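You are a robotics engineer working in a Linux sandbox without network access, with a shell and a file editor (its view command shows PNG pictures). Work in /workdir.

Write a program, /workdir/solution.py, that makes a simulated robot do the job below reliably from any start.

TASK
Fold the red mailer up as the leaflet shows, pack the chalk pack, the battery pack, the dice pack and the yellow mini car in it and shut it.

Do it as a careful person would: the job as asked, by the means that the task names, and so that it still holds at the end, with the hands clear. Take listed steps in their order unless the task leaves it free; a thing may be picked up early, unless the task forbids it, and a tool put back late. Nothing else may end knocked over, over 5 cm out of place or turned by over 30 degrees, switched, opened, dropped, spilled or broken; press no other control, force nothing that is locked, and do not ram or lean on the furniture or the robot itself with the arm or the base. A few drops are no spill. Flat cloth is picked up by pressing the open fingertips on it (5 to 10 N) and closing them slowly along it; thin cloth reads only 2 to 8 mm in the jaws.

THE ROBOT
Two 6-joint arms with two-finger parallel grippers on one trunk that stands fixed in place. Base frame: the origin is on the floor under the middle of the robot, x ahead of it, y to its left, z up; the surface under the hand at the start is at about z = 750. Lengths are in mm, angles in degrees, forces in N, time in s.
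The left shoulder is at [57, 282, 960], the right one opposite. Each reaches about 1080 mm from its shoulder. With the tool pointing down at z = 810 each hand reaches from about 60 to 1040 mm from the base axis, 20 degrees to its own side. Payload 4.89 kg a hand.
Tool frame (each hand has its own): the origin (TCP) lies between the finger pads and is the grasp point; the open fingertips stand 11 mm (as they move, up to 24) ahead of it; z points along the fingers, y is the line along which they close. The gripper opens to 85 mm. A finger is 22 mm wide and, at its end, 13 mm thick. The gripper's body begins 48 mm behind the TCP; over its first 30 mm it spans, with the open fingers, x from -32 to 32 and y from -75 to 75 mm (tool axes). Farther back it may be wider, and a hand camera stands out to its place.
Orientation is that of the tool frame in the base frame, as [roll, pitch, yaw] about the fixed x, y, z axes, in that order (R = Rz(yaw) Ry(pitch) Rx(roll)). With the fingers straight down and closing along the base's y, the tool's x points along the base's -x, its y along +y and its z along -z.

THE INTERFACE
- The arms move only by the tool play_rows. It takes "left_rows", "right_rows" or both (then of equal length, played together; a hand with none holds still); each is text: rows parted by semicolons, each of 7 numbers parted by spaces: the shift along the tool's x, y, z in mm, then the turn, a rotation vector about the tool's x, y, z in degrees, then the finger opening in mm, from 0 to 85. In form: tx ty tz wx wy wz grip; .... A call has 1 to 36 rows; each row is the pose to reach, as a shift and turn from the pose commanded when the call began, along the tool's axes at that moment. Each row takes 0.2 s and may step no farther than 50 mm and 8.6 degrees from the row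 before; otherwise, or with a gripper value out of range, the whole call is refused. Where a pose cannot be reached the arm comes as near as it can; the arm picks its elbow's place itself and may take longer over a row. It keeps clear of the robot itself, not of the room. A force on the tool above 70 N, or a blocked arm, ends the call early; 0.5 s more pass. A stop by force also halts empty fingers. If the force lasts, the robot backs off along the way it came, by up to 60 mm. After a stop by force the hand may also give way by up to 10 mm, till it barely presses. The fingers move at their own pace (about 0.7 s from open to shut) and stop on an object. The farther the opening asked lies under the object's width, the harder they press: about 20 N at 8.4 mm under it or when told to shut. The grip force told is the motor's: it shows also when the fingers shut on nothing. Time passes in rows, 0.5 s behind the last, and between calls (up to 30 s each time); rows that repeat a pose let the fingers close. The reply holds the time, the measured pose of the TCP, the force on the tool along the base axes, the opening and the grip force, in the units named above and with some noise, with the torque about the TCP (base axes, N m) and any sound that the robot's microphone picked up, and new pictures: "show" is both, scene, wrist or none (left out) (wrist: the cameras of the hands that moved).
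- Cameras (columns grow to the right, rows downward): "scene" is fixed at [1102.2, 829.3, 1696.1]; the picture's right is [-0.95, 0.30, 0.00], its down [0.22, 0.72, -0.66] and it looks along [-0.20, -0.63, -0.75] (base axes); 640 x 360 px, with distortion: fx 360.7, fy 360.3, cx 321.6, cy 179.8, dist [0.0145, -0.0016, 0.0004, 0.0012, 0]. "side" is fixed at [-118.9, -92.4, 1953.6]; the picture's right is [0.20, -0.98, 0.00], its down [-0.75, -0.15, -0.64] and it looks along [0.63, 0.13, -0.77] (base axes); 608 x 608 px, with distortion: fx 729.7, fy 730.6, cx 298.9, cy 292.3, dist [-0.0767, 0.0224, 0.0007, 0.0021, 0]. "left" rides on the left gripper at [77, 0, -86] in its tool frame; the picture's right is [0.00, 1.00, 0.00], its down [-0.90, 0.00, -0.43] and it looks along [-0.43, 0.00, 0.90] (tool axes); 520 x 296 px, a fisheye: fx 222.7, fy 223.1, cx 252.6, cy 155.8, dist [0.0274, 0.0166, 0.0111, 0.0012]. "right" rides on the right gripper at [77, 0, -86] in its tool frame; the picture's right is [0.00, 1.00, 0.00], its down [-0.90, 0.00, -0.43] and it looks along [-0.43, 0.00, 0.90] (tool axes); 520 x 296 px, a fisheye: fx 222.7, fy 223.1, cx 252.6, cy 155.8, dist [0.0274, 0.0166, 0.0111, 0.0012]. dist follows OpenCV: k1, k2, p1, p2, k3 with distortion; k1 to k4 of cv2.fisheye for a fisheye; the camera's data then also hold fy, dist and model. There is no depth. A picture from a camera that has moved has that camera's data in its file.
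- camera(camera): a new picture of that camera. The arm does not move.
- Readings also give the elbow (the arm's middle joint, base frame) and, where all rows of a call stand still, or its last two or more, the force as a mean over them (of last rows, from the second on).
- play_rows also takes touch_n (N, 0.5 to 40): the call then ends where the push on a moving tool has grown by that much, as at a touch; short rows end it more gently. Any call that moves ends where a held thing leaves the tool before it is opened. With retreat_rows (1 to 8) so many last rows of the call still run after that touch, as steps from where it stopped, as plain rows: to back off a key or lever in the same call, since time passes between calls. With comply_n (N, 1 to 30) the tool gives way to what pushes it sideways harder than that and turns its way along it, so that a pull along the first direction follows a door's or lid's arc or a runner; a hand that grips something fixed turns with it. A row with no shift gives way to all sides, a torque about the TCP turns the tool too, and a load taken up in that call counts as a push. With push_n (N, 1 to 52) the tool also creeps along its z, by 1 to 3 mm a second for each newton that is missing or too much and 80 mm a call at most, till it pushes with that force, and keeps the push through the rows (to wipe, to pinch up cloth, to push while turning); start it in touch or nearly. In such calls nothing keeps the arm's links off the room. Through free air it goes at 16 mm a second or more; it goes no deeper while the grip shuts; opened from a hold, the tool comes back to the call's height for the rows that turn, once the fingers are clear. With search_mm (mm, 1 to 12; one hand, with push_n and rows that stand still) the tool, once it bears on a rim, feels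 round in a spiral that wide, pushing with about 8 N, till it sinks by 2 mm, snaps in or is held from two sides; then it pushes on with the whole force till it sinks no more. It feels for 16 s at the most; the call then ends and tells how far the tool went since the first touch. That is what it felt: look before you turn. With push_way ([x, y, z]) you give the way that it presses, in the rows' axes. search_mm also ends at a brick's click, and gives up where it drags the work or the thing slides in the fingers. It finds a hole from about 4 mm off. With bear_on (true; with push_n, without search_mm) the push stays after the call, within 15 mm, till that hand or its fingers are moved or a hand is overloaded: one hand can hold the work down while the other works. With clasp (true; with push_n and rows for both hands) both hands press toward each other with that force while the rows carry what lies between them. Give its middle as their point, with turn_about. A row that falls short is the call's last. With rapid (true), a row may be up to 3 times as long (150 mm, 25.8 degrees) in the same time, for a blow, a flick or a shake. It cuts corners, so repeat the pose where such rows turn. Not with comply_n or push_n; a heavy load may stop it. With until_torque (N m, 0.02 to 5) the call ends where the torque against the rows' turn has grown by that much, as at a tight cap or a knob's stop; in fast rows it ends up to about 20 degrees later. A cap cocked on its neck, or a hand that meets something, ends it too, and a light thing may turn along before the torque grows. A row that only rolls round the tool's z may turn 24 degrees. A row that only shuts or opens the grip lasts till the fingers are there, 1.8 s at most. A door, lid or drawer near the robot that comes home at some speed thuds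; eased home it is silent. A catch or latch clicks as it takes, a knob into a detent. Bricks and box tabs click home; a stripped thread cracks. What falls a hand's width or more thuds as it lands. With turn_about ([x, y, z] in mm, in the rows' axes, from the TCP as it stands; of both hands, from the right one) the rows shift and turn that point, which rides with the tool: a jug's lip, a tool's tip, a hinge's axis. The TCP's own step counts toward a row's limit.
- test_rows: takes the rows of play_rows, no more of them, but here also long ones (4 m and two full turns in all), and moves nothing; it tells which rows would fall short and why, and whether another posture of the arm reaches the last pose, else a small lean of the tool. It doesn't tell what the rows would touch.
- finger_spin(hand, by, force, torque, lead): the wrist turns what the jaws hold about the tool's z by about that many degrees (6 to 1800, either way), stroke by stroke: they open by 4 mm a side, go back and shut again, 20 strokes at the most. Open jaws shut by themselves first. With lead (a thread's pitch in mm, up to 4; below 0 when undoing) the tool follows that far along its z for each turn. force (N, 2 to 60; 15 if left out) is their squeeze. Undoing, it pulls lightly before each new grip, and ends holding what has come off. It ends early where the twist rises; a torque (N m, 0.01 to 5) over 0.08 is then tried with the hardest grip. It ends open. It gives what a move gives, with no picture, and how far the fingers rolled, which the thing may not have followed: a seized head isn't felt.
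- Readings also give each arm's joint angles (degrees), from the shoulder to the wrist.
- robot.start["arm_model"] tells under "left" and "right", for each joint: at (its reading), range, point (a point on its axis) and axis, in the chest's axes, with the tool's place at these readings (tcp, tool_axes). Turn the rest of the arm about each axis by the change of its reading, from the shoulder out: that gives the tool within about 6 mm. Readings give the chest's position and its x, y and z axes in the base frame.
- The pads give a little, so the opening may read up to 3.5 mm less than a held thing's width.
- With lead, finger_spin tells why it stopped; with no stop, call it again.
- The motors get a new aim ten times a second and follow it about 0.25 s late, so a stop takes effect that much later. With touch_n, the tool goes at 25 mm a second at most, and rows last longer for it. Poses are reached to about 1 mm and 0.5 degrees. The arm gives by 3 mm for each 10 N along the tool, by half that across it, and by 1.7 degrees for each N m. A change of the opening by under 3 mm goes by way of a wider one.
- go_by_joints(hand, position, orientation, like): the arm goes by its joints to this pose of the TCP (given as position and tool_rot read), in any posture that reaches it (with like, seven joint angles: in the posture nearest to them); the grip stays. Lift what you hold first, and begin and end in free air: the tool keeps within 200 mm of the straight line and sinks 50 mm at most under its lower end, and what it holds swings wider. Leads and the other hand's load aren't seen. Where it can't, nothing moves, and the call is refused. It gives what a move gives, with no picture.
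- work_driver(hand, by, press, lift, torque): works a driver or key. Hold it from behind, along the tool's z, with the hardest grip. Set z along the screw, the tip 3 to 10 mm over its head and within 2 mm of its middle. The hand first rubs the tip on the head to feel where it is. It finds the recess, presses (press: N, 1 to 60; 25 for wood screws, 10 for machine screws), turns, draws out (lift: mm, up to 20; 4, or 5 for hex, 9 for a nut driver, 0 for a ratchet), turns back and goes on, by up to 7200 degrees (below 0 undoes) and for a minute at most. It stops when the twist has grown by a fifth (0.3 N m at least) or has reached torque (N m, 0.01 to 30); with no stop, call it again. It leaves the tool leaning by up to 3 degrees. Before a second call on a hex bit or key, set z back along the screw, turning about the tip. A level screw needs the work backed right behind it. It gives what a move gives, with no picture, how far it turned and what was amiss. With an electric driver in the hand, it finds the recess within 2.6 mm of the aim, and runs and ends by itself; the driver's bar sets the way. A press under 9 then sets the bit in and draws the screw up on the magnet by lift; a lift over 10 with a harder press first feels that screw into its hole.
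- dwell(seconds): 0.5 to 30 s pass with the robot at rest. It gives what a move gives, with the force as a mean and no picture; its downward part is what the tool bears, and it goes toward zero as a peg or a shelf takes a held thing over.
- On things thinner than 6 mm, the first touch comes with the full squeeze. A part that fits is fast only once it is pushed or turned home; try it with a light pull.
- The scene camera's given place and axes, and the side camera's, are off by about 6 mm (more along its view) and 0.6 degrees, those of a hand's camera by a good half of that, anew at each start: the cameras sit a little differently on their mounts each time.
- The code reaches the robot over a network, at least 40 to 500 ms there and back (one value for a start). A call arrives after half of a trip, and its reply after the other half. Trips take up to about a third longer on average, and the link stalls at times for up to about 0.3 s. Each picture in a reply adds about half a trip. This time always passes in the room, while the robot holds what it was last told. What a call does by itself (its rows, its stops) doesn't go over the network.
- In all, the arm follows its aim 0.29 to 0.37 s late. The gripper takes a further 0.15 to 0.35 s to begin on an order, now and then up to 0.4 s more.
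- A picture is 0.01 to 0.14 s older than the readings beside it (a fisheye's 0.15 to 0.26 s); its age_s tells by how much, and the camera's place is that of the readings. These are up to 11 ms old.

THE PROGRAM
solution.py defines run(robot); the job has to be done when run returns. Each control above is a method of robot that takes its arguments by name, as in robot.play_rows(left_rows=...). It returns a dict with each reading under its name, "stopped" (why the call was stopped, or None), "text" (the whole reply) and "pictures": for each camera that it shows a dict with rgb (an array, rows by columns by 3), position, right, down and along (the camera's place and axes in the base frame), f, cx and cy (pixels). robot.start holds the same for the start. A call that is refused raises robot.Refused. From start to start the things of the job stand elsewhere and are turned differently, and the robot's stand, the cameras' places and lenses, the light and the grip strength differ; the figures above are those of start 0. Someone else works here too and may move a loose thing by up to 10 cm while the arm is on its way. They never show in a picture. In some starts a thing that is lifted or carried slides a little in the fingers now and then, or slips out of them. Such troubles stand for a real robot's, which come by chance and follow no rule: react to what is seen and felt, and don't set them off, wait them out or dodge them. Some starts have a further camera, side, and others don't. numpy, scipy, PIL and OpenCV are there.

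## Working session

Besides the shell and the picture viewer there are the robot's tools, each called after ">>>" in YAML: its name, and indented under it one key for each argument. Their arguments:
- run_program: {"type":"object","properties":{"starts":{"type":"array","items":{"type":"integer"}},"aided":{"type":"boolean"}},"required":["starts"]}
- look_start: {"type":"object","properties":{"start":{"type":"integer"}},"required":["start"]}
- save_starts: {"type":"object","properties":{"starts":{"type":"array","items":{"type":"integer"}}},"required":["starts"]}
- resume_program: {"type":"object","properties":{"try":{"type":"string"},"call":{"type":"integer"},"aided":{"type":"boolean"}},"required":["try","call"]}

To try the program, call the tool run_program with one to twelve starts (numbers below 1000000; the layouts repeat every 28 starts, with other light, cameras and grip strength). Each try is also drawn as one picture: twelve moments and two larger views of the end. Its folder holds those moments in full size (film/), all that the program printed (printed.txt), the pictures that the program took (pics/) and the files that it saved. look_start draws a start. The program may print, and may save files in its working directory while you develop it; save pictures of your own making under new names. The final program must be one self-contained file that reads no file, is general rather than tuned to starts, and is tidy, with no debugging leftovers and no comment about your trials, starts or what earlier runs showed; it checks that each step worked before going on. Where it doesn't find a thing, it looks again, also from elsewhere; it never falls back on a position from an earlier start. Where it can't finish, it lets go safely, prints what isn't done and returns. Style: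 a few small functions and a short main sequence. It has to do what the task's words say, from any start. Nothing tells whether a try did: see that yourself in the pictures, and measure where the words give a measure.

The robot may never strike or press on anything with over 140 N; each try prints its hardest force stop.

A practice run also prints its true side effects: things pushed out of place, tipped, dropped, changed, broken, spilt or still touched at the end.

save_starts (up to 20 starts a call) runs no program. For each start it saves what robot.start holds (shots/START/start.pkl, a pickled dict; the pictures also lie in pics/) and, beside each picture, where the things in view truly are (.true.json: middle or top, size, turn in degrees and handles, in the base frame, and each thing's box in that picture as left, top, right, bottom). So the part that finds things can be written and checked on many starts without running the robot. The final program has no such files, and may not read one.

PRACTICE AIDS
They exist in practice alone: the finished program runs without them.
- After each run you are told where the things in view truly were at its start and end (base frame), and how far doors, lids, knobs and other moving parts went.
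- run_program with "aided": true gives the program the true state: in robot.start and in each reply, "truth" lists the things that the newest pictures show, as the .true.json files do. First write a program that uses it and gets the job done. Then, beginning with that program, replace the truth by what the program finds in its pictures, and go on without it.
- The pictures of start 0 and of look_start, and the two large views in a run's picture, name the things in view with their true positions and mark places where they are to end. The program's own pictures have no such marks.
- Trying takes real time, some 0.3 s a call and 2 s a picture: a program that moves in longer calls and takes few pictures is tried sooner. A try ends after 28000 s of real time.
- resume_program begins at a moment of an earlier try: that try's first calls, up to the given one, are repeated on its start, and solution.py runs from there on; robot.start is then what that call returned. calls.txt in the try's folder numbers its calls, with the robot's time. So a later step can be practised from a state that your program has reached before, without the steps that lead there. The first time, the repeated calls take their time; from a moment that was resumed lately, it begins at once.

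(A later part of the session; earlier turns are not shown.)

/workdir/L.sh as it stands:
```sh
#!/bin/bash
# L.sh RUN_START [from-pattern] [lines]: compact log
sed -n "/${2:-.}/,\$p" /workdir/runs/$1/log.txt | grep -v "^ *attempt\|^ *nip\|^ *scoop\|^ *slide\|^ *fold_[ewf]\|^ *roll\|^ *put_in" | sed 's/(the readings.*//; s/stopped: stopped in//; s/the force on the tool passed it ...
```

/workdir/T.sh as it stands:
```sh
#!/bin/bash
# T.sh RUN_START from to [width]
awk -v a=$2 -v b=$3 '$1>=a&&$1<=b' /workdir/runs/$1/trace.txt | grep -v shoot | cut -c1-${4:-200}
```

>>> run_program:
  starts: [30,11,12,18,21,27]
  aided: true

```text
start 30: the program ran to its end; ended at 910 s after 402 calls; force stops 0; side effects: none; picture: runs/055_start30/film.png
truly, at the start (base frame, mm): red mailer middle [325.0, 569.0, 751.0], turned -87.0 degrees; chalk pack middle [409.0, 147.0, 767.0], turned -56.0 degrees; red mailer inside top [329.0, 569.0, 753.0], turned -87.0 degrees; battery pack middle [465.0, 189.0, 767.0], turned -50.0 degrees; dice pack middle [521.0, 232.0, 768.0], turned -43.0 degrees; yellow mini car middle [354.0, 104.0, 769.0], turned -59.0 degrees; red mailer back wall middle [411.0, 574.0, 751.0], turned to -0.0 degrees (shut 90.0, open 0.0); red mailer right back ear middle [417.0, 449.0, 751.0], turned to 0.0 degrees (shut 90.0, open 0.0); red mailer right outer wall middle [333.0, 436.0, 751.0], turned to -0.0 degrees (shut 90.0, open 0.0); red mailer lid middle [495.0, 579.0, 751.0], turned to -0.0 degrees (shut 90.0, open 0.0); red mailer right lid wing middle [503.0, 465.0, 751.0], turned to 0.0 degrees (shut 90.0, open 0.0); red mailer right wall top middle [335.0, 403.0, 751.0], turned to 0.0 degrees (shut 90.0, open 0.0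); red mailer front wall middle [239.0, 564.0, 751.0], turned to 0.0 degrees (shut 90.0, open 0.0); red mailer right inner wall middle [337.0, 371.0, 751.0], turned to 0.0 degrees (shut 90.0, open 0.0); red mailer right front ear middle [248.0, 439.0, 751.0], turned to -0.0 degrees (shut 90.0, open 0.0); red mailer left back ear middle [402.0, 698.0, 751.0], turned to 0.0 degrees (shut 90.0, open 0.0)
truly, at the end (base frame, mm): red mailer middle [333.0, 456.0, 751.0], turned 84.0 degrees; chalk pack middle [409.0, 147.0, 767.0], turned -56.0 degrees; red mailer inside top [329.0, 457.0, 753.0], turned 84.0 degrees; battery pack middle [465.0, 189.0, 767.0], turned -50.0 degrees; dice pack middle [521.0, 232.0, 768.0], turned -43.0 degrees; yellow mini car middle [354.0, 104.0, 769.0], turned -59.0 degrees; red mailer left lid wing middle [239.0, 351.0, 861.0], turned to -0.9 degrees (shut 90.0, open 0.0); red mailer tuck flap middle [218.0, 468.0, 934.0], turned to -0.5 degrees (shut 90.0, open 0.0); red mailer lid middle [250.0, 464.0, 861.0], turned to -19.4 degrees (shut 90.0, open 0.0); red mailer left back ear middle [248.0, 345.0, 778.0], turned to -39.5 degrees (shut 90.0, open 0.0); red mailer left front ear middle [392.0, 332.0, 781.0], turned to -41.3 degrees (shut 90.0, open 0.0); red mailer back wall middle [275.0, 462.0, 781.0], turned to 85.5 degrees (shut 90.0, open 0.0); red mailer left outer wall middle [321.0, 324.0, 752.0], turned to 0.1 degrees (shut 90.0, open 0.0); red mailer front wall middle [387.0, 451.0, 781.0], turned to 95.3 degrees (shut 90.0, open 0.0); red mailer left wall top middle [317.0, 291.0, 752.0], turned to -0.1 degrees (shut 90.0, open 0.0); red mailer left inner wall middle [314.0, 259.0, 752.0], turned to -0.0 degrees (shut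 90.0, open 0.0)
truly, parts that move: red mailer back wall turns from 90 (shut) to 0 (open) degrees: -0 at the start, -0 to 159 on the way, 85.5 at the end; red mailer right back ear turns from 90 (shut) to 0 (open) degrees: 0 at the start, -41.1 to 0.1 on the way, -40.8 at the end; red mailer right outer wall turns from 90 (shut) to 0 (open) degrees: -0 at the start, -0 to 0.6 on the way, 0.1 at the end; red mailer lid turns from 90 (shut) to 0 (open) degrees: -0 at the start, -36.2 to 29.1 on the way, -19.4 at the end; red mailer right lid wing turns from 90 (shut) to 0 (open) degrees: 0 at the start, -9.9 to 0.1 on the way, -0.5 at the end; red mailer right wall top turns from 90 (shut) to 0 (open) degrees: 0 at the start, -0.1 to 0 on the way, -0.1 at the end; red mailer front wall turns from 90 (shut) to 0 (open) degrees: 0 at the start, 0 to 159.2 on the way, 95.3 at the end; red mailer right inner wall turns from 90 (shut) to 0 (open) degrees: 0 at the start, 0 to 0 on the way, -0 at the end
raise the front wall: the edge slips off the finger
fold the front wall: something is in the way of the holding hand
fold the front wall: something is in the way of the holding hand
Giving up, as the left hand fell short.  Not done: fold the front wall; fold the right ears; fold the left ears; roll the left side wall; roll the right side wall; fold the right lid wing; fold the left lid wing; crease the tuck flap; pack the chalk pack; pack the battery pack; pack the dice pack; pack the yellow mini car; shut the lid.

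start 11: the program ran to its end; ended at 696 s after 240 calls; force stops 0; side effects: none; picture: runs/055_start11/film.png
truly, at the start (base frame, mm): red mailer middle [354.0, 506.0, 751.0], turned -97.0 degrees; chalk pack middle [452.0, 175.0, 767.0], turned 82.0 degrees; red mailer inside top [358.0, 506.0, 753.0], turned -97.0 degrees; battery pack middle [382.0, 181.0, 767.0], turned 89.0 degrees; dice pack middle [312.0, 186.0, 768.0], turned 95.0 degrees; yellow mini car middle [522.0, 170.0, 769.0], turned 80.0 degrees; red mailer right back ear middle [422.0, 372.0, 751.0], turned to 0.0 degrees (shut 90.0, open 0.0); red mailer back wall middle [439.0, 496.0, 751.0], turned to -0.0 degrees (shut 90.0, open 0.0); red mailer right outer wall middle [337.0, 374.0, 751.0], turned to -0.0 degrees (shut 90.0, open 0.0); red mailer right lid wing middle [510.0, 372.0, 751.0], turned to 0.0 degrees (shut 90.0, open 0.0); red mailer lid middle [523.0, 485.0, 751.0], turned to -0.0 degrees (shut 90.0, open 0.0); red mailer right wall top middle [333.0, 342.0, 751.0], turned to 0.0 degrees (shut 90.0, open 0.0); red mailer right inner wall middle [329.0, 310.0, 751.0], turned to 0.0 degrees (shut 90.0, open 0.0); red mailer right front ear middle [254.0, 393.0, 751.0], turned to -0.0 degrees (shut 90.0, open 0.0); red mailer front wall middle [268.0, 517.0, 751.0], turned to 0.0 degrees (shut 90.0, open 0.0); goods board middle [417.0, 178.0, 754.0], turned 86.0 degrees
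truly, at the end (base frame, mm): red mailer middle [332.0, 536.0, 751.0], turned 109.0 degrees; chalk pack middle [452.0, 175.0, 767.0], turned 82.0 degrees; red mailer inside top [328.0, 534.0, 753.0], turned 109.0 degrees; battery pack middle [382.0, 181.0, 767.0], turned 89.0 degrees; dice pack middle [312.0, 186.0, 768.0], turned 95.0 degrees; yellow mini car middle [522.0, 170.0, 769.0], turned 80.0 degrees; red mailer lid middle [247.0, 507.0, 859.0], turned to -19.6 degrees (shut 90.0, open 0.0); red mailer left lid wing middle [283.0, 399.0, 859.0], turned to -0.9 degrees (shut 90.0, open 0.0); red mailer tuck flap middle [212.0, 495.0, 930.0], turned to -0.7 degrees (shut 90.0, open 0.0); red mailer back wall middle [275.0, 516.0, 781.0], turned to 82.2 degrees (shut 90.0, open 0.0); red mailer left back ear middle [297.0, 399.0, 777.0], turned to -42.8 degrees (shut 90.0, open 0.0); red mailer front wall middle [383.0, 553.0, 781.0], turned to 95.4 degrees (shut 90.0, open 0.0); red mailer left front ear middle [437.0, 446.0, 781.0], turned to -41.4 degrees (shut 90.0, open 0.0); red mailer left outer wall middle [375.0, 410.0, 752.0], turned to 0.2 degrees (shut 90.0, open 0.0); red mailer right lid wing middle [210.0, 614.0, 860.0], turned to 0.2 degrees (shut 90.0, open 0.0); red mailer left wall top middle [386.0, 379.0, 752.0], turned to -0.0 degrees (shut 90.0, open 0.0)
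truly, parts that move: red mailer right back ear turns from 90 (shut) to 0 (open) degrees: 0 at the start, -43.6 to 0.3 on the way, -43.4 at the end; red mailer back wall turns from 90 (shut) to 0 (open) degrees: -0 at the start, -0 to 160.3 on the way, 82.2 at the end; red mailer right outer wall turns from 90 (shut) to 0 (open) degrees: -0 at the start, -0 to 0.3 on the way, 0.1 at the end; red mailer right lid wing turns from 90 (shut) to 0 (open) degrees: 0 at the start, 0 to 0.2 on the way, 0.2 at the end; red mailer lid turns from 90 (shut) to 0 (open) degrees: -0 at the start, -38.5 to 32.6 on the way, -19.6 at the end; red mailer right wall top turns from 90 (shut) to 0 (open) degrees: 0 at the start, 0 to 0 on the way, -0 at the end; red mailer right inner wall turns from 90 (shut) to 0 (open) degrees: 0 at the start, 0 to 0 on the way, -0 at the end; red mailer right front ear turns from 90 (shut) to 0 (open) degrees: -0 at the start, -72.7 to -0 on the way, -41.4 at the end
fold the front wall: something is in the way of the holding hand
Giving up, as the left hand fell short.  Not done: fold the front wall; fold the right ears; fold the left ears; roll the left side wall; roll the right side wall; fold the right lid wing; fold the left lid wing; crease the tuck flap; pack the chalk pack; pack the battery pack; pack the dice pack; pack the yellow mini car; shut the lid.

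start 12: the program ran to its end; ended at 536 s after 190 calls; force stops 0; side effects: none; picture: runs/055_start12/film.png
truly, at the start (base frame, mm): red mailer middle [431.0, 515.0, 751.0], turned 48.0 degrees; chalk pack middle [564.0, 241.0, 767.0], turned -167.0 degrees; red mailer inside top [428.0, 518.0, 753.0], turned 48.0 degrees; battery pack middle [584.0, 174.0, 767.0], turned -160.0 degrees; dice pack middle [604.0, 107.0, 768.0], turned -154.0 degrees; yellow mini car middle [544.0, 308.0, 769.0], turned -170.0 degrees; goods board middle [574.0, 208.0, 754.0], turned -164.0 degrees; red mailer right outer wall middle [519.0, 614.0, 751.0], turned to -0.0 degrees (shut 90.0, open 0.0); red mailer right wall top middle [541.0, 638.0, 751.0], turned to 0.0 degrees (shut 90.0, open 0.0); red mailer right front ear middle [577.0, 551.0, 751.0], turned to -0.0 degrees (shut 90.0, open 0.0); red mailer right back ear middle [451.0, 664.0, 751.0], turned to 0.0 degrees (shut 90.0, open 0.0); red mailer front wall middle [494.0, 458.0, 751.0], turned to 0.0 degrees (shut 90.0, open 0.0); red mailer back wall middle [366.0, 572.0, 751.0], turned to -0.0 degrees (shut 90.0, open 0.0); red mailer right inner wall middle [563.0, 662.0, 751.0], turned to 0.0 degrees (shut 90.0, open 0.0); red mailer right lid wing middle [379.0, 714.0, 751.0], turned to 0.0 degrees (shut 90.0, open 0.0); red mailer lid middle [304.0, 629.0, 751.0], turned to -0.0 degrees (shut 90.0, open 0.0)
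truly, at the end (base frame, mm): red mailer middle [346.0, 402.0, 751.0], turned 103.0 degrees; chalk pack middle [564.0, 241.0, 767.0], turned -167.0 degrees; red mailer inside top [343.0, 401.0, 753.0], turned 103.0 degrees; battery pack middle [584.0, 174.0, 767.0], turned -160.0 degrees; dice pack middle [604.0, 107.0, 768.0], turned -154.0 degrees; yellow mini car middle [544.0, 308.0, 769.0], turned -170.0 degrees; red mailer lid middle [260.0, 382.0, 859.0], turned to -19.9 degrees (shut 90.0, open 0.0); red mailer left lid wing middle [284.0, 271.0, 859.0], turned to -1.4 degrees (shut 90.0, open 0.0); red mailer tuck flap middle [223.0, 374.0, 931.0], turned to -0.8 degrees (shut 90.0, open 0.0); red mailer back wall middle [288.0, 389.0, 781.0], turned to 82.7 degrees (shut 90.0, open 0.0); red mailer front wall middle [399.0, 414.0, 781.0], turned to 95.5 degrees (shut 90.0, open 0.0); red mailer left back ear middle [298.0, 270.0, 777.0], turned to -42.0 degrees (shut 90.0, open 0.0); red mailer left front ear middle [441.0, 302.0, 781.0], turned to -41.8 degrees (shut 90.0, open 0.0); red mailer left outer wall middle [376.0, 273.0, 752.0], turned to 0.2 degrees (shut 90.0, open 0.0); red mailer right lid wing middle [234.0, 493.0, 860.0], turned to 0.0 degrees (shut 90.0, open 0.0); red mailer left wall top middle [383.0, 240.0, 752.0], turned to -0.0 degrees (shut 90.0, open 0.0)
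truly, parts that move: red mailer right outer wall turns from 90 (shut) to 0 (open) degrees: -0 at the start, -0 to 0.2 on the way, 0 at the end; red mailer right wall top turns from 90 (shut) to 0 (open) degrees: 0 at the start, 0 to 0 on the way, -0 at the end; red mailer right front ear turns from 90 (shut) to 0 (open) degrees: -0 at the start, -73.3 to -0 on the way, -41.8 at the end; red mailer right back ear turns from 90 (shut) to 0 (open) degrees: 0 at the start, -43.8 to 0 on the way, -42.5 at the end; red mailer front wall turns from 90 (shut) to 0 (open) degrees: 0 at the start, 0 to 159.4 on the way, 95.5 at the end; red mailer back wall turns from 90 (shut) to 0 (open) degrees: -0 at the start, -0 to 160.4 on the way, 82.7 at the end; red mailer right inner wall turns from 90 (shut) to 0 (open) degrees: 0 at the start, 0 to 0 on the way, -0 at the end; red mailer right lid wing turns from 90 (shut) to 0 (open) degrees: 0 at the start, 0 to 0 on the way, 0 at the end
fold the front wall: something is in the way of the holding hand
Giving up, as the left hand fell short.  Not done: fold the front wall; fold the right ears; fold the left ears; roll the left side wall; roll the right side wall; fold the right lid wing; fold the left lid wing; crease the tuck flap; pack the chalk pack; pack the battery pack; pack the dice pack; pack the yellow mini car; shut the lid.

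start 18: the program ran to its end; ended at 1344 s after 683 calls; force stops 0; side effects: none; picture: runs/055_start18/film.png
truly, at the start (base frame, mm): red mailer middle [703.0, 134.0, 751.0], turned -102.0 degrees; chalk pack middle [485.0, -102.0, 767.0], turned 97.0 degrees; red mailer inside top [707.0, 133.0, 753.0], turned -102.0 degrees; battery pack middle [416.0, -114.0, 767.0], turned 103.0 degrees; dice pack middle [347.0, -126.0, 768.0], turned 109.0 degrees; yellow mini car middle [554.0, -90.0, 769.0], turned 94.0 degrees; red mailer left front ear middle [646.0, 274.0, 751.0], turned to -0.0 degrees (shut 90.0, open 0.0); red mailer left wall top middle [738.0, 296.0, 751.0], turned to 0.0 degrees (shut 90.0, open 0.0); red mailer left outer wall middle [731.0, 264.0, 751.0], turned to -0.0 degrees (shut 90.0, open 0.0); red mailer left inner wall middle [745.0, 327.0, 751.0], turned to 0.0 degrees (shut 90.0, open 0.0); red mailer front wall middle [619.0, 152.0, 751.0], turned to 0.0 degrees (shut 90.0, open 0.0); red mailer right inner wall middle [661.0, -60.0, 751.0], turned to 0.0 degrees (shut 90.0, open 0.0); red mailer right wall top middle [668.0, -28.0, 751.0], turned to 0.0 degrees (shut 90.0, open 0.0); red mailer left back ear middle [812.0, 238.0, 751.0], turned to 0.0 degrees (shut 90.0, open 0.0); goods board middle [450.0, -108.0, 754.0], turned 100.0 degrees; red mailer right outer wall middle [675.0, 4.0, 751.0], turned to -0.0 degrees (shut 90.0, open 0.0)
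truly, at the end (base frame, mm): red mailer left wall top middle [617.0, 207.0, 810.0], turned to 90.5 degrees (shut 90.0, open 0.0); red mailer right wall top middle [663.0, 12.0, 810.0], turned to 93.4 degrees (shut 90.0, open 0.0); red mailer left lid wing middle [620.0, 196.0, 787.0], turned to 97.7 degrees (shut 90.0, open 0.0); red mailer left outer wall middle [616.0, 210.0, 781.0], turned to 89.5 degrees (shut 90.0, open 0.0); red mailer lid middle [640.0, 110.0, 808.0], turned to 91.1 degrees (shut 90.0, open 0.0); red mailer left inner wall middle [618.0, 203.0, 781.0], turned to 88.8 degrees (shut 90.0, open 0.0); red mailer right lid wing middle [661.0, 23.0, 787.0], turned to 97.9 degrees (shut 90.0, open 0.0); red mailer right outer wall middle [664.0, 9.0, 781.0], turned to 89.5 degrees (shut 90.0, open 0.0); red mailer right inner wall middle [663.0, 16.0, 781.0], turned to 85.9 degrees (shut 90.0, open 0.0); red mailer front wall middle [585.0, 96.0, 781.0], turned to 89.0 degrees (shut 90.0, open 0.0); goods board middle [450.0, -108.0, 754.0], turned 100.0 degrees; red mailer back wall middle [694.0, 123.0, 781.0], turned to 91.3 degrees (shut 90.0, open 0.0)
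truly, parts that move: red mailer left front ear turns from 90 (shut) to 0 (open) degrees: -0 at the start, -68 to 153.9 on the way, 89.5 at the end; red mailer left wall top turns from 90 (shut) to 0 (open) degrees: 0 at the start, -0.1 to 98.3 on the way, 90.5 at the end; red mailer left outer wall turns from 90 (shut) to 0 (open) degrees: -0 at the start, -0 to 90.4 on the way, 89.5 at the end; red mailer left inner wall turns from 90 (shut) to 0 (open) degrees: 0 at the start, -0.1 to 108.4 on the way, 88.8 at the end; red mailer front wall turns from 90 (shut) to 0 (open) degrees: 0 at the start, 0 to 157.7 on the way, 89 at the end; red mailer right inner wall turns from 90 (shut) to 0 (open) degrees: 0 at the start, 0 to 109.6 on the way, 85.9 at the end; red mailer right wall top turns from 90 (shut) to 0 (open) degrees: 0 at the start, 0 to 98.3 on the way, 93.4 at the end; red mailer left back ear turns from 90 (shut) to 0 (open) degrees: 0 at the start, -65.8 to 146.7 on the way, 89.5 at the end
fold the front wall: something is in the way of the holding hand
The mailer is folded, packed and shut.

start 21: the program ran to its end; ended at 1663 s after 780 calls; force stops 0; side effects: none; picture: runs/055_start21/film.png
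truly, at the start (base frame, mm): red mailer middle [688.0, 191.0, 751.0], turned -161.0 degrees; chalk pack middle [544.0, -105.0, 767.0], turned -151.0 degrees; red mailer inside top [689.0, 188.0, 753.0], turned -161.0 degrees; battery pack middle [582.0, -164.0, 767.0], turned -144.0 degrees; dice pack middle [619.0, -223.0, 768.0], turned -138.0 degrees; yellow mini car middle [506.0, -46.0, 769.0], turned -153.0 degrees; goods board middle [563.0, -134.0, 754.0], turned -147.0 degrees; red mailer right front ear middle [542.0, 230.0, 751.0], turned to -0.0 degrees (shut 90.0, open 0.0); red mailer front wall middle [660.0, 272.0, 751.0], turned to 0.0 degrees (shut 90.0, open 0.0); red mailer right lid wing middle [637.0, -8.0, 751.0], turned to 0.0 degrees (shut 90.0, open 0.0); red mailer right outer wall middle [562.0, 148.0, 751.0], turned to -0.0 degrees (shut 90.0, open 0.0); red mailer right wall top middle [531.0, 137.0, 751.0], turned to 0.0 degrees (shut 90.0, open 0.0); red mailer right inner wall middle [501.0, 126.0, 751.0], turned to 0.0 degrees (shut 90.0, open 0.0); red mailer left front ear middle [778.0, 312.0, 751.0], turned to -0.0 degrees (shut 90.0, open 0.0); red mailer right back ear middle [598.0, 70.0, 751.0], turned to 0.0 degrees (shut 90.0, open 0.0); red mailer tuck flap middle [770.0, -46.0, 751.0], turned to -0.0 degrees (shut 90.0, open 0.0)
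truly, at the end (base frame, mm): red mailer left wall top middle [526.0, 263.0, 810.0], turned to 93.8 degrees (shut 90.0, open 0.0); red mailer right wall top middle [592.0, 73.0, 810.0], turned to 91.9 degrees (shut 90.0, open 0.0); red mailer left lid wing middle [530.0, 253.0, 787.0], turned to 94.9 degrees (shut 90.0, open 0.0); red mailer left outer wall middle [525.0, 266.0, 781.0], turned to 89.6 degrees (shut 90.0, open 0.0); red mailer right lid wing middle [588.0, 84.0, 787.0], turned to 98.4 degrees (shut 90.0, open 0.0); red mailer left inner wall middle [528.0, 259.0, 781.0], turned to 85.5 degrees (shut 90.0, open 0.0); red mailer lid middle [559.0, 168.0, 808.0], turned to 91.1 degrees (shut 90.0, open 0.0); red mailer right outer wall middle [593.0, 70.0, 781.0], turned to 89.5 degrees (shut 90.0, open 0.0); red mailer right inner wall middle [590.0, 77.0, 781.0], turned to 87.4 degrees (shut 90.0, open 0.0); red mailer front wall middle [505.0, 150.0, 781.0], turned to 89.1 degrees (shut 90.0, open 0.0); red mailer back wall middle [612.0, 186.0, 781.0], turned to 91.3 degrees (shut 90.0, open 0.0); goods board middle [562.0, -135.0, 754.0], turned -147.0 degrees
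truly, parts that move: red mailer right front ear turns from 90 (shut) to 0 (open) degrees: -0 at the start, -68 to 151.8 on the way, 89.5 at the end; red mailer front wall turns from 90 (shut) to 0 (open) degrees: 0 at the start, 0 to 157.7 on the way, 89.1 at the end; red mailer right lid wing turns from 90 (shut) to 0 (open) degrees: 0 at the start, -18.6 to 164.3 on the way, 98.4 at the end; red mailer right outer wall turns from 90 (shut) to 0 (open) degrees: -0 at the start, -0.1 to 90.4 on the way, 89.5 at the end; red mailer right wall top turns from 90 (shut) to 0 (open) degrees: 0 at the start, 0 to 97.7 on the way, 91.9 at the end; red mailer right inner wall turns from 90 (shut) to 0 (open) degrees: 0 at the start, 0 to 108.9 on the way, 87.4 at the end; red mailer left front ear turns from 90 (shut) to 0 (open) degrees: -0 at the start, -68 to 155.7 on the way, 89.8 at the end; red mailer right back ear turns from 90 (shut) to 0 (open) degrees: 0 at the start, -71.1 to 148.7 on the way, 89.5 at the end
raise the front wall: the edge slips off the finger
fold the front wall: the mailer has moved
The mailer is folded, packed and shut.

start 27: the program ran to its end; ended at 1354 s after 676 calls; force stops 0; side effects: none; picture: runs/055_start27/film.png
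truly, at the start (base frame, mm): red mailer middle [769.0, 239.0, 751.0], turned -146.0 degrees; chalk pack middle [554.0, -166.0, 767.0], turned -8.0 degrees; red mailer inside top [771.0, 236.0, 753.0], turned -146.0 degrees; battery pack middle [560.0, -96.0, 767.0], turned -2.0 degrees; dice pack middle [567.0, -26.0, 768.0], turned 4.0 degrees; yellow mini car middle [548.0, -235.0, 769.0], turned -11.0 degrees; goods board middle [557.0, -131.0, 754.0], turned -5.0 degrees; red mailer right front ear middle [618.0, 240.0, 751.0], turned to -0.0 degrees (shut 90.0, open 0.0); red mailer right inner wall middle [604.0, 129.0, 751.0], turned to 0.0 degrees (shut 90.0, open 0.0); red mailer right wall top middle [631.0, 147.0, 751.0], turned to 0.0 degrees (shut 90.0, open 0.0); red mailer right outer wall middle [659.0, 165.0, 751.0], turned to -0.0 degrees (shut 90.0, open 0.0); red mailer front wall middle [721.0, 310.0, 751.0], turned to 0.0 degrees (shut 90.0, open 0.0); red mailer right back ear middle [713.0, 99.0, 751.0], turned to 0.0 degrees (shut 90.0, open 0.0); red mailer right lid wing middle [770.0, 33.0, 751.0], turned to 0.0 degrees (shut 90.0, open 0.0)
truly, at the end (base frame, mm): red mailer left wall top middle [609.0, 246.0, 810.0], turned to 91.7 degrees (shut 90.0, open 0.0); red mailer right wall top middle [676.0, 57.0, 810.0], turned to 91.7 degrees (shut 90.0, open 0.0); red mailer left lid wing middle [613.0, 237.0, 787.0], turned to 94.3 degrees (shut 90.0, open 0.0); red mailer left outer wall middle [608.0, 249.0, 781.0], turned to 89.5 degrees (shut 90.0, open 0.0); red mailer left inner wall middle [611.0, 243.0, 781.0], turned to 87.6 degrees (shut 90.0, open 0.0); red mailer lid middle [643.0, 152.0, 808.0], turned to 91.1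 degrees (shut 90.0, open 0.0); red mailer right lid wing middle [672.0, 68.0, 787.0], turned to 97.4 degrees (shut 90.0, open 0.0); red mailer front wall middle [589.0, 133.0, 781.0], turned to 89.0 degrees (shut 90.0, open 0.0); red mailer right inner wall middle [675.0, 61.0, 781.0], turned to 87.6 degrees (shut 90.0, open 0.0); red mailer right outer wall middle [677.0, 54.0, 781.0], turned to 89.5 degrees (shut 90.0, open 0.0); goods board middle [557.0, -131.0, 754.0], turned -5.0 degrees; red mailer back wall middle [695.0, 170.0, 781.0], turned to 91.3 degrees (shut 90.0, open 0.0)
truly, parts that move: red mailer right front ear turns from 90 (shut) to 0 (open) degrees: -0 at the start, -61.7 to 150.6 on the way, 89.5 at the end; red mailer right inner wall turns from 90 (shut) to 0 (open) degrees: 0 at the start, 0 to 108.5 on the way, 87.6 at the end; red mailer right wall top turns from 90 (shut) to 0 (open) degrees: 0 at the start, 0 to 98 on the way, 91.7 at the end; red mailer right outer wall turns from 90 (shut) to 0 (open) degrees: -0 at the start, -0 to 90.5 on the way, 89.5 at the end; red mailer front wall turns from 90 (shut) to 0 (open) degrees: 0 at the start, 0 to 155.7 on the way, 89 at the end; red mailer right back ear turns from 90 (shut) to 0 (open) degrees: 0 at the start, -66 to 146.6 on the way, 89.5 at the end; red mailer right lid wing turns from 90 (shut) to 0 (open) degrees: 0 at the start, -4.1 to 163 on the way, 97.4 at the end; red mailer left front ear turns from 90 (shut) to 0 (open) degrees: -0 at the start, -61.7 to 151.7 on the way, 89.5 at the end
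fold the front wall: something is in the way of the holding hand
The mailer is folded, packed and shut.
```

```bash
cd /workdir; for s in 30 11 12; do echo == $s; ./L.sh 055_start$s . 60 170; done
```

```text
== 30
RAISE THE FRONT WALL way 120 left c21 t50
  TROUBLE the edge slips off the finger c87
 survey #12 c94 [347. 571. -99.] .97 fw=2 ERR [-1. 2. -0.1] TRUE 
RAISE THE FRONT WALL way 116 left c94 t180
 survey #19 c172 [ 353. 570. -103.] .92 fw=47 ERR [-1.2 3.2 0.3] TRUE fw=46
MOVE c172 t304
  TROUBLE there is no room for it
 survey #20 c178 [ 353. 570. -103.] .92 ERR [-1. 2.8 0.2] TRUE 
MOVE c178 t327
 move_mailer #21 c184 [ 353. 569. -103.] .94 ERR [-1.2 2.5 0.2] TRUE 
 survey #22 c197 [497. 568. -73.] .97 ERR [-0.2 3.2 -0.5] TRUE 
 move_mailer #23 c204 [496. 567. -73.] .86 ERR [-1. 2.3 -0.6] TRUE 
 survey #24 c216 [493. 470. -43.] .97 ERR [-1.5 2.2 -0.7] TRUE 
 move_mailer #25 c223 [494. 470. -43.] .87 ERR [-1. 1.6 -0.6] TRUE 
  to [433.  449.8 -12.8]
 survey #26 c234 [435. 450. -13.] .97 ERR [-3.3 2.8 0.1] TRUE 
FOLD THE BACK WALL way 20 left c234 t470
 fold_back #30 c269 [436. 448. -13.] .76 bw=19 l=10 ERR [-1.7 0.9 0. ] TRUE bw=18 l=10
 survey #31 c284 [436. 448. -13.] .91 bw=93 l=-16 rbe=-44 lbe=-44 ERR [-0.8 2.6 0.1] TRUE bw=94 l=-17 lbe=-41
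FOLD THE FRONT WALL way 17 right c284 t582
  TROUBLE something is in the way of the holding hand c292
 survey #33 c299 [432. 462. -20.] .90 fw=45 ERR [-0.3 3.1 -0.2] TRUE fw=46
MOVE c299 t613
 move_mailer #34 c305 [431. 462. -20.] .83 ERR [-0.8 2.8 -0.2] TRUE 
 survey #35 c317 [454. 546. 20.] .92 ERR [-0.8 3.4 -0.2] TRUE 
 move_mailer #36 c323 [454. 547. 20.] .89 ERR [-1.4 3.7 -0.1] TRUE 
  to [331.7 442.1  79.8]
 survey #37 c337 [333. 449. 80.] .88 fw=43 ERR [-2.2 3.4 -0.1] TRUE fw=44
FOLD THE FRONT WALL way 4 left c337 t732
  TROUBLE something is in the way of the holding hand c347
 survey #39 c354 [336. 476. 94.] .83 fw=44 ERR [-1.1 2.2 0.2] TRUE fw=44 bw=82
MOVE c354 t767
 move_mailer #40 c362 [336. 476. 94.] .91 ERR [-1.1 1.7 0.3] TRUE bw=82
  to [335.9 456.2  84.2]
 survey #41 c376 [335. 458. 84.] .60 fw=43 ERR [-0.2 0.9 0.2] TRUE fw=44 bw=82
FOLD THE FRONT WALL way 6 left c376 t830
END cpu 184 mem 171
== 11
RAISE THE FRONT WALL way 116 left c24 t54
 survey #11 c76 [359. 505. -99.] .93 fw=49 ERR [ 0.9 0.9 -0.2] TRUE fw=49
MOVE c76 t185
 move_mailer #12 c82 [359. 504. -99.] .93 ERR [ 0.7 0.5 -0.3] TRUE 
 survey #13 c94 [498. 525. -79.] .97 ERR [ 1.2 -0.2 -0.3] TRUE 
 move_mailer #14 c100 [498. 524. -79.] .80 ERR [ 0.7 -0.6 -0.3] TRUE 
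 survey #15 c112 [519. 465. -29.] .98 ERR [-0.1 -0.9 -0.4] TRUE 
 move_mailer #16 c118 [519. 465. -29.] .94 ERR [-0.2 -0.8 -0.5] TRUE 
  to [518.9 464.9  10.8]
 survey #17 c131 [518. 465. 11.] .97 ERR [ 0.9 -0.5 -0.3] TRUE 
FOLD THE BACK WALL way 18 left c131 t349
 fold_back #21 c167 [517. 464. 11.] .79 bw=19 l=9 ERR [-0.8 -0.9 0.2] TRUE bw=17 l=12
 survey #22 c181 [517. 462. 11.] .94 bw=93 l=-18 rbe=-45 lbe=-45 ERR [ 0.3 0.5 -0.7] TRUE bw=94 l=-19 rbe=-44 lbe=-44
MOVE c181 t482
 move_mailer #23 c187 [517. 462. 11.] .91 ERR [ 0.2 -0.4 -0.7] TRUE 
  to [337.3 502.5  91.3]
 survey #24 c202 [338. 504. 91.] .86 ERR [-0.2 -1.5 0.2] TRUE 
FOLD THE FRONT WALL way 4 left c202 t573
  TROUBLE something is in the way of the holding hand c210
 survey #26 c216 [332. 536. 108.] .59 fw=46 ERR [ 0.4 -0.8 0.2] TRUE fw=48 bw=82
FOLD THE FRONT WALL way 0 left c216 t604
END cpu 119 mem 174
== 12
RAISE THE FRONT WALL way 36 left c24 t49
 survey #10 c64 [429. 515. 49.] .98 fw=46 ERR [ 0.9 1.2 -0.2] TRUE fw=47
MOVE c64 t146
 move_mailer #11 c70 [428. 515. 49.] .95 ERR [ 0.4 0.6 -0.1] TRUE 
  to [448.9 575.2  18.8]
 survey #12 c83 [448. 575. 19.] .97 ERR [ 1. 0.3 -0.4] TRUE 
FOLD THE BACK WALL way 20 left c83 t208
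 fold_back #16 c118 [447. 576. 19.] .70 bw=18 l=10 ERR [-0.7 1.3 -0.3] TRUE bw=16 l=12
 survey #17 c133 [448. 575. 19.] .94 bw=92 l=-16 rbe=-45 lbe=-45 ERR [-0.3 1.6 -0.2] TRUE bw=94 l=-18 lbe=-44
MOVE c133 t330
 move_mailer #18 c139 [448. 574. 19.] .92 ERR [-0.1 0.6 -0.1] TRUE 
  to [347.7 374.6  88.8]
 survey #19 c152 [349. 376. 89.] .88 ERR [-1.2 -1.8 -0.3] TRUE 
FOLD THE FRONT WALL way 4 left c152 t414
  TROUBLE something is in the way of the holding hand c161
 survey #21 c167 [348. 403. 102.] .89 fw=46 ERR [ 0.6 0.4 -0.5] TRUE fw=45 bw=83
FOLD THE FRONT WALL way 0 left c167 t446
END cpu 118 mem 169
```

```bash
cd /workdir; for s in 18 21 27; do echo == $s; ./L.sh 055_start$s . 26 170; done
```

```text
== 18
RAISE THE FRONT WALL way 1 right c26 t53
 survey #11 c75 [ 705. 134. -101.] .95 fw=47 ERR [-0. 0.5 -0.4] TRUE fw=47
MOVE c75 t146
 move_mailer #12 c80 [ 705. 134. -101.] .92 ERR [ 0.3 0.4 -0.3] TRUE 
  to [ 705.   254.5 -151.4]
 survey #13 c92 [ 705. 255. -151.] .98 ERR [-0.7 -0.1 -0.3] TRUE 
FOLD THE BACK WALL way 7 right c92 t206
 fold_back #17 c127 [ 705. 256. -152.] .84 bw=19 l=8 ERR [ 0.1 -1.5 0.2] TRUE bw=19 l=8
 survey #18 c140 [ 704. 257. -152.] .93 bw=91 l=-14 rbe=-40 lbe=-39 ERR [ 0.2 -0.4 -0.1] TRUE bw=92 l=-15 rbe=-37 lbe=-37
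FOLD THE FRONT WALL way 16 left c140 t304
  TROUBLE something is in the way of the holding hand c148
 survey #20 c154 [ 710. 254. -156.] .93 fw=46 lfe=31 ERR [ 0.3 1. -0. ] TRUE fw=46
FOLD THE FRONT WALL way 18 left c154 t333
 survey #23 c180 [ 711. 253. -156.] .89 fw=93 rfe=-37 lfe=-34 ERR [0.5 0.8 0.6] TRUE fw=94 rfe=-38 lfe=-38
FOLD THE RIGHT EARS way 3 right c180 t406
 survey #27 c215 [ 711. 251. -156.] .92 rfe=88 rbe=85 fw=84 bw=84 ERR [ 0.2 0.2 -0.3] TRUE fw=86 bw=86 rfe=90 rbe=84
MOVE c215 t479
 move_mailer #28 c220 [ 711. 251. -156.] .91 ERR [ 0.1 0.4 -0.2] TRUE 
  to [ 651.2  251.2 -126.3]
 survey #29 c231 [ 651. 251. -126.] .96 ERR [ 0.2 0.3 -0.3] TRUE 
FOLD THE LEFT EARS way 0 left c231 t535
 survey #33 c266 [ 652. 252. -126.] .97 lfe=88 lbe=86 fw=87 bw=85 ERR [ 0.8 0.6 -0.3] TRUE fw=88 bw=86 lfe=90 lbe=86
ROLL THE LEFT SIDE WALL way 0 left c266 t599
   heard: click, click
 survey #39 c326 [ 652. 252. -126.] .96 low=88 lwt=94 liw=88 ERR [ 0.2 0.3 -0.4] TRUE low=90 lwt=91 liw=88
ROLL THE RIGHT SIDE WALL way 1 right c326 t698
== 21
RAISE THE FRONT WALL way 106 left c27 t63
  TROUBLE the edge slips off the finger c93
 survey #12 c100 [ 693. 177. -168.] .97 fw=10 ERR [ 0.8 -1.1 0.1] TRUE fw=10
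RAISE THE FRONT WALL way 80 left c100 t196
 survey #15 c129 [ 693. 177. -168.] .97 fw=48 ERR [ 0. -1. -0.1] TRUE fw=48
MOVE c129 t257
 move_mailer #16 c134 [ 693. 177. -168.] .96 ERR [-0.1 -1.2 -0.1] TRUE 
  to [ 633.   317.  -138.1]
 survey #17 c146 [ 633. 317. -138.] .97 ERR [ 0.4 -1.4 -0.2] TRUE 
FOLD THE BACK WALL way 7 right c146 t324
 fold_back #21 c184 [ 632. 317. -139.] .87 bw=18 l=9 ERR [ 0.3 -2.3 0.8] TRUE bw=18 l=9
 survey #22 c199 [ 632. 317. -139.] .92 bw=93 l=-18 rbe=-43 lbe=-42 ERR [ 1. -2.6 0.6] TRUE bw=93 l=-18 rbe=-40 lbe=-40
FOLD THE FRONT WALL way 16 left c199 t437
  TROUBLE the mailer has moved c217
 survey #25 c223 [ 671. 290. -159.] .92 fw=46 rfe=2 ERR [ 0.5 -1.3 0.3] TRUE fw=47 l=-33
FOLD THE FRONT WALL way 18 left c223 t488
 survey #28 c249 [ 672. 289. -159.] .91 fw=94 rfe=-39 lfe=-36 ERR [ 0.8 -0.4 -0.1] TRUE fw=94 l=-32 rfe=-38 lfe=-38
MOVE c249 t565
 move_mailer #29 c254 [ 671. 288. -159.] .68 ERR [ 0.5 -0.9 -0.3] TRUE l=-32
  to [ 671.8  308.6 -119.1]
 survey #30 c265 [ 673. 307. -119.] .72 ERR [ 0.5 0.4 -0.1] TRUE bw=84 l=-32
FOLD THE RIGHT EARS way 1 right c265 t625
 survey #34 c300 [ 673. 306. -119.] .94 rfe=89 rbe=86 fw=87 bw=80 ERR [ 0.2 -1. -0.2] TRUE fw=87 bw=83 l=-32 rfe=88 rbe=87
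FOLD THE LEFT EARS way 0 left c300 t702
 survey #38 c335 [ 674. 306. -119.] .95 lfe=89 lbe=87 fw=87 bw=82 ERR [ 0.7 -0.8 -0.2] TRUE fw=87 bw=84 l=-32 lfe=91 lbe=88
ROLL THE LEFT SIDE WALL way 0 left c335 t778
== 27
RAISE THE FRONT WALL way 62 left c24 t46
 survey #10 c61 [ 770. 237. -147.] .97 fw=46 ERR [-0.3 0.4 0.3] TRUE fw=47
FOLD THE BACK WALL way 1 right c61 t124
 fold_back #14 c96 [ 769. 236. -147.] .80 bw=17 l=13 ERR [-0.7 -0.6 -0.1] TRUE bw=17 l=13
 survey #15 c109 [ 769. 237. -147.] .94 bw=92 l=-15 rbe=-39 lbe=-39 ERR [-0.7 -1. -0.3] TRUE bw=92 l=-15 rbe=-37 lbe=-37
FOLD THE FRONT WALL way 16 left c109 t230
  TROUBLE something is in the way of the holding hand c117
 survey #17 c123 [ 773. 237. -149.] .91 fw=46 ERR [-0.5 -0.4 -0. ] TRUE fw=47
FOLD THE FRONT WALL way 18 left c123 t259
 survey #20 c149 [ 773. 234. -150.] .93 fw=92 rfe=-33 lfe=-31 ERR [ 0.4 -1. -0.1] TRUE fw=93 bw=85 rfe=-34 lfe=-34
MOVE c149 t330
 move_mailer #21 c154 [ 773. 234. -150.] .86 ERR [ 0.3 -0.8 -0.1] TRUE bw=85
  to [ 753.4  274.  -110.1]
 survey #22 c165 [ 754. 273. -110.] .94 ERR [-0.5 -0.6 -0.2] TRUE bw=84
FOLD THE RIGHT EARS way 1 right c165 t390
 survey #26 c200 [ 756. 274. -110.] .95 rfe=88 rbe=84 fw=88 bw=84 ERR [-0.4 -0.2 -0.3] TRUE fw=88 bw=84 rfe=88 rbe=85
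FOLD THE LEFT EARS way 0 left c200 t462
 survey #30 c235 [ 756. 274. -110.] .95 lfe=89 lbe=86 fw=88 bw=84 ERR [-0. 0. -0.3] TRUE fw=88 bw=85 lfe=89 lbe=88
ROLL THE LEFT SIDE WALL way 4 left c235 t532
   heard: click, click
 survey #36 c294 [ 756. 274. -110.] .96 low=88 lwt=95 liw=88 ERR [ 0.2 -0.1 -0.4] TRUE low=90 lwt=93 liw=86
MOVE c294 t636
 move_mailer #37 c299 [ 756. 273. -110.] .93 ERR [-0.1 -0.7 -0.4] TRUE 
  to [ 716.2  293.9 -130.4]
 survey #38 c310 [ 716. 294. -131.] .95 ERR [ 0.1 -1.2 0.4] TRUE 
ROLL THE RIGHT SIDE WALL way 5 right c310 t695
```

```bash
cd /workdir; ./T.sh 055_start11 203 240 330; echo; ./T.sh 055_start18 141 149 260; echo;  ./T.sh 055_start21 200 218 260
```

```text
203 581 attempt:1701 L [-175.3 191.5 279.1] F[ 0.2 -0.7 0. ] g85.0 *R [-70.6 20. 140.9] F[-0.5 0.3 -0.3] g0.2 
208 592 attempt:1704 L [-175.9 191.6 279.2] F[-0.8 -0.4 0.2] g85.0 *R [-70.7 17.5 23.5] F[-1.6 0. 5.2] g0.2 
209 593 attempt:1712 L [-175.8 191.6 279.1] F[ 0.4 -0.7 0.6] g85.0 *R [-71.2 17.9 40.9] F[-0.8 0.5 0.6] g0.2 
210 595 attempt:1713 L [-175.9 191.6 279.2] F[ 0.7 -0.3 0.3] g85.0 *R [-69.1 18.4 143.7] F[ 0.5 0.6 -0.1] g0.2 
211 597 go_to_first:1064 *L [-175. 190.3 278. ] F[-0.8 -0.4 -0.1] g85.0 R [-69. 18.6 143.7] F[0.1 0.6 0.1] g0.2 
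212 602 go_to_first:1064 L [-175. 190.3 278. ] F[ 0.3 0.8 -0.1] g85.0 *R [-174.8 50.9 324.8] F[-0.3 0.4 -0.6] g85.0 
217 618 attempt:1701 L [-144. 238. 278.] F[ 0.1 0.2 -0.3] g85.0 *R [-51.2 23.3 139.6] F[ 0.1 -0.3 0.4] g0.1 
222 629 attempt:1704 L [-143.5 237.8 278. ] F[ 0.4 -0.3 -0.7] g85.0 *R [-47.2 20.6 10.1] F[ 0.5 0.5 -0.7] g0.1 
223 630 attempt:1705 L [-143.5 237.8 278. ] F[-0.9 0.5 0.4] g85.0 *R [-47.1 20.5 10.4] F[ 0.2 0.8 -0.4] g0.1 
224 633 bear_down:517 L [-143.8 238.7 278.1] F[ 0.3 -0.2 -0.2] g85.0 *R [-47. 20.4 3.1] F[-10.6 10.8 39.4] g0.1 
225 635 bear_down:518 L [-143.7 238.6 278. ] F[ 0.7 0.2 -0.2] g85.0 *R [-46.9 20.3 3.2] F[-5.1 7.1 38.7] g0.1 
226 645 fold_front:1425 *L [ 45.8 -162.4 252.2] F[-0.1 -1.1 -0.2] g0.1 R [-46.7 19.9 3.1] F[-3.9 6.1 38.6] g0.1 
227 647 fold_front:1425 *L [ 47.4 -162.6 79.4] F[-0.1 0. 0.1] g0.1 R [-46.7 19.8 3.1] F[-3.4 5.9 40. ] g0.1 
228 648 fold_front:1425 *L [ 44.9 -164.9 76.1] F[0.2 0. 0.4] g0.1 R [-46.6 19.8 3.1] F[-3.8 6.9 38.6] g0.1 
233 654 fold_front:1427 *L [ 44.1 -146.5 31. ] F[-1. 1. -0.4] g0.1 R [-47.1 19.8 3.1] F[-3.1 5.1 39.4] g0.1 
234 658 fold_front:1428 *L [ 46.5 -29.9 21.5] F[ -2.6 -15.2 22.5] g0.1 R [-47.1 19.8 3.1] F[-2.9 6.1 39. ] g0.1 
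235 679 fold_front:1429 L [ 46.5 -26.4 15.9] F[ 0.5 -8.1 10.5] g0.1 R [-46.7 19.7 3.3] F[-1.7 5.6 39. ] g0.1 
236 682 fold_front:1430 *L [ 46.4 -123. 92.3] F[ 0.5 -0.2 -0.2] g0.1 R [-46.7 19.6 3.3] F[-1.3 5.3 37.7] g0.1 
237 683 attempt:1712 L [ 46.9 -123.2 91.7] F[-0.2 0.1 0. ] g0.1 *R [-51.6 21.6 8.1] F[-0.4 0.3 0.1] g0.1 
238 685 attempt:1713 L [ 46.9 -123.3 91.6] F[-0. 0.3 -0.9] g0.1 *R [-49.8 21. 140.4] F[-0.1 -1. -0.7] g0.1 
239 694 go_to_first:1064 *L [-364.5 -52.5 388. ] F[0.5 0.8 0.6] g36.1 R [-50. 21.2 140.1] F[ 0.4 -1.1 -0.1] g0.1 left hand out of reach, approached as far as the arm can: row 22 (row 22: the arm would meet the other arm; short by 7.0 mm and 1.0 degrees)
240 696 back_out:540 L [-364.4 -52.8 387.8] F[-0.1 -0.4 0.2] g36.1 *R [-49.9 21.1 140. ] F[-0.3 -0.2 0.9] g0.1 right hand out of reach, approached as far as the arm can: row 1 (row 1: the arm would meet the other arm; short by 13.0 mm and 0.0 degrees)

141 314 attempt:1701 L [ 103. -114.6 325.2] F[0.7 0.4 0.6] g85.2 *R [ 70.5 19.9 142.6] F[-0.3 0.3 0.8] g0.0 
146 322 attempt:1704 L [ 102.8 -113.4 325.2] F[-0.3 0.1 1.3] g85.2 *R [69.8 21. 25.3] F[-0. 1.3 5.5] g0.0 
147 324 attempt:1712 L [ 102.8 -113.4 325.2] F[-0.5 0.1 -0.1] g85.2 *R [69.8 20.8 42.1] F[ 0.3 0.2 -0.7] g0.0 
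148 325 attempt:1713 L [ 102.7 -113.4 325.1] F[-0.6 -1.1 0.7] g85.2 *R [ 69.9 19.4 140.4] F[ 0.7 -0.6 -0.7] g0.0 
149 328 go_to_first:1064 *L [ 105. -114. 325.] F[-0.1 0.6 -1. ] g85.2 R [ 69.9 19.9 140.7] F[-0.6 -0.6 0.4] g0.0 

200 447 attempt:1701 L [ 81.2 -126.5 324.9] F[ 0.9 -0.3 0.5] g85.2 *R [ 70.4 20.1 141.4] F[ 0.6 -0.2 0.3] g0.2 
205 456 attempt:1704 L [ 81.8 -126. 325.1] F[-0.7 0.2 -0.4] g85.2 *R [71. 23.7 21. ] F[ 1.5 0. 12.5] g0.2 
206 457 attempt:1705 L [ 81.6 -126. 325.1] F[ 0.1 0.2 -1. ] g85.2 *R [71. 23.6 20.8] F[ 2.3 0.1 11. ] g0.2 
207 458 attempt:1705 L [ 81.8 -126.1 325.1] F[ 0.4 -0.7 0.1] g85.2 *R [71.1 17.9 16.2] F[ 1.6 -2.1 18.2] g0.2 
208 461 bear_down:517 L [ 82.2 -126.3 325.3] F[ 0.5 -1.1 0.1] g85.2 *R [68.1 13.7 6.5] F[ -2. -10.7 35.5] g0.2 
209 463 bear_down:518 L [ 82.4 -126.2 325.4] F[ 0.1 -0.2 0.3] g85.2 *R [68.1 13.8 6.2] F[ 2. -6.6 40.3] g0.2 
210 466 fold_front:1425 *L [ -77.2 -165.2 74. ] F[-1. -0.6 1.1] g0.0 R [68.1 13.9 6.3] F[ 1.7 -4.6 38.4] g0.2 
215 474 back_out:540 *L [ 32.7 -265.3 186.1] F[0.3 0.2 0.1] g0.0 R [87.8 -3.1 6.2] F[ 1.8 -3.4 37.4] g0.2 
216 475 attempt:1712 L [ 31.8 -265. 185.7] F[-0.3 0.2 0.4] g0.0 *R [92.3 0.2 12.7] F[0.2 0.5 3.8] g0.2 
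217 477 attempt:1713 L [ 31.8 -265. 185.6] F[ 0.4 0.1 -0.3] g0.0 *R [ 68.2 22.3 141.4] F[ 0. -0.2 -1.3] g0.2 
218 482 go_to_first:1064 *L [127.9 -93.4 325.4] F[-0.8 -0. 0.6] g84.8 R [ 67.7 22.3 141.4] F[0.1 0.2 0.2] g0.2 
```

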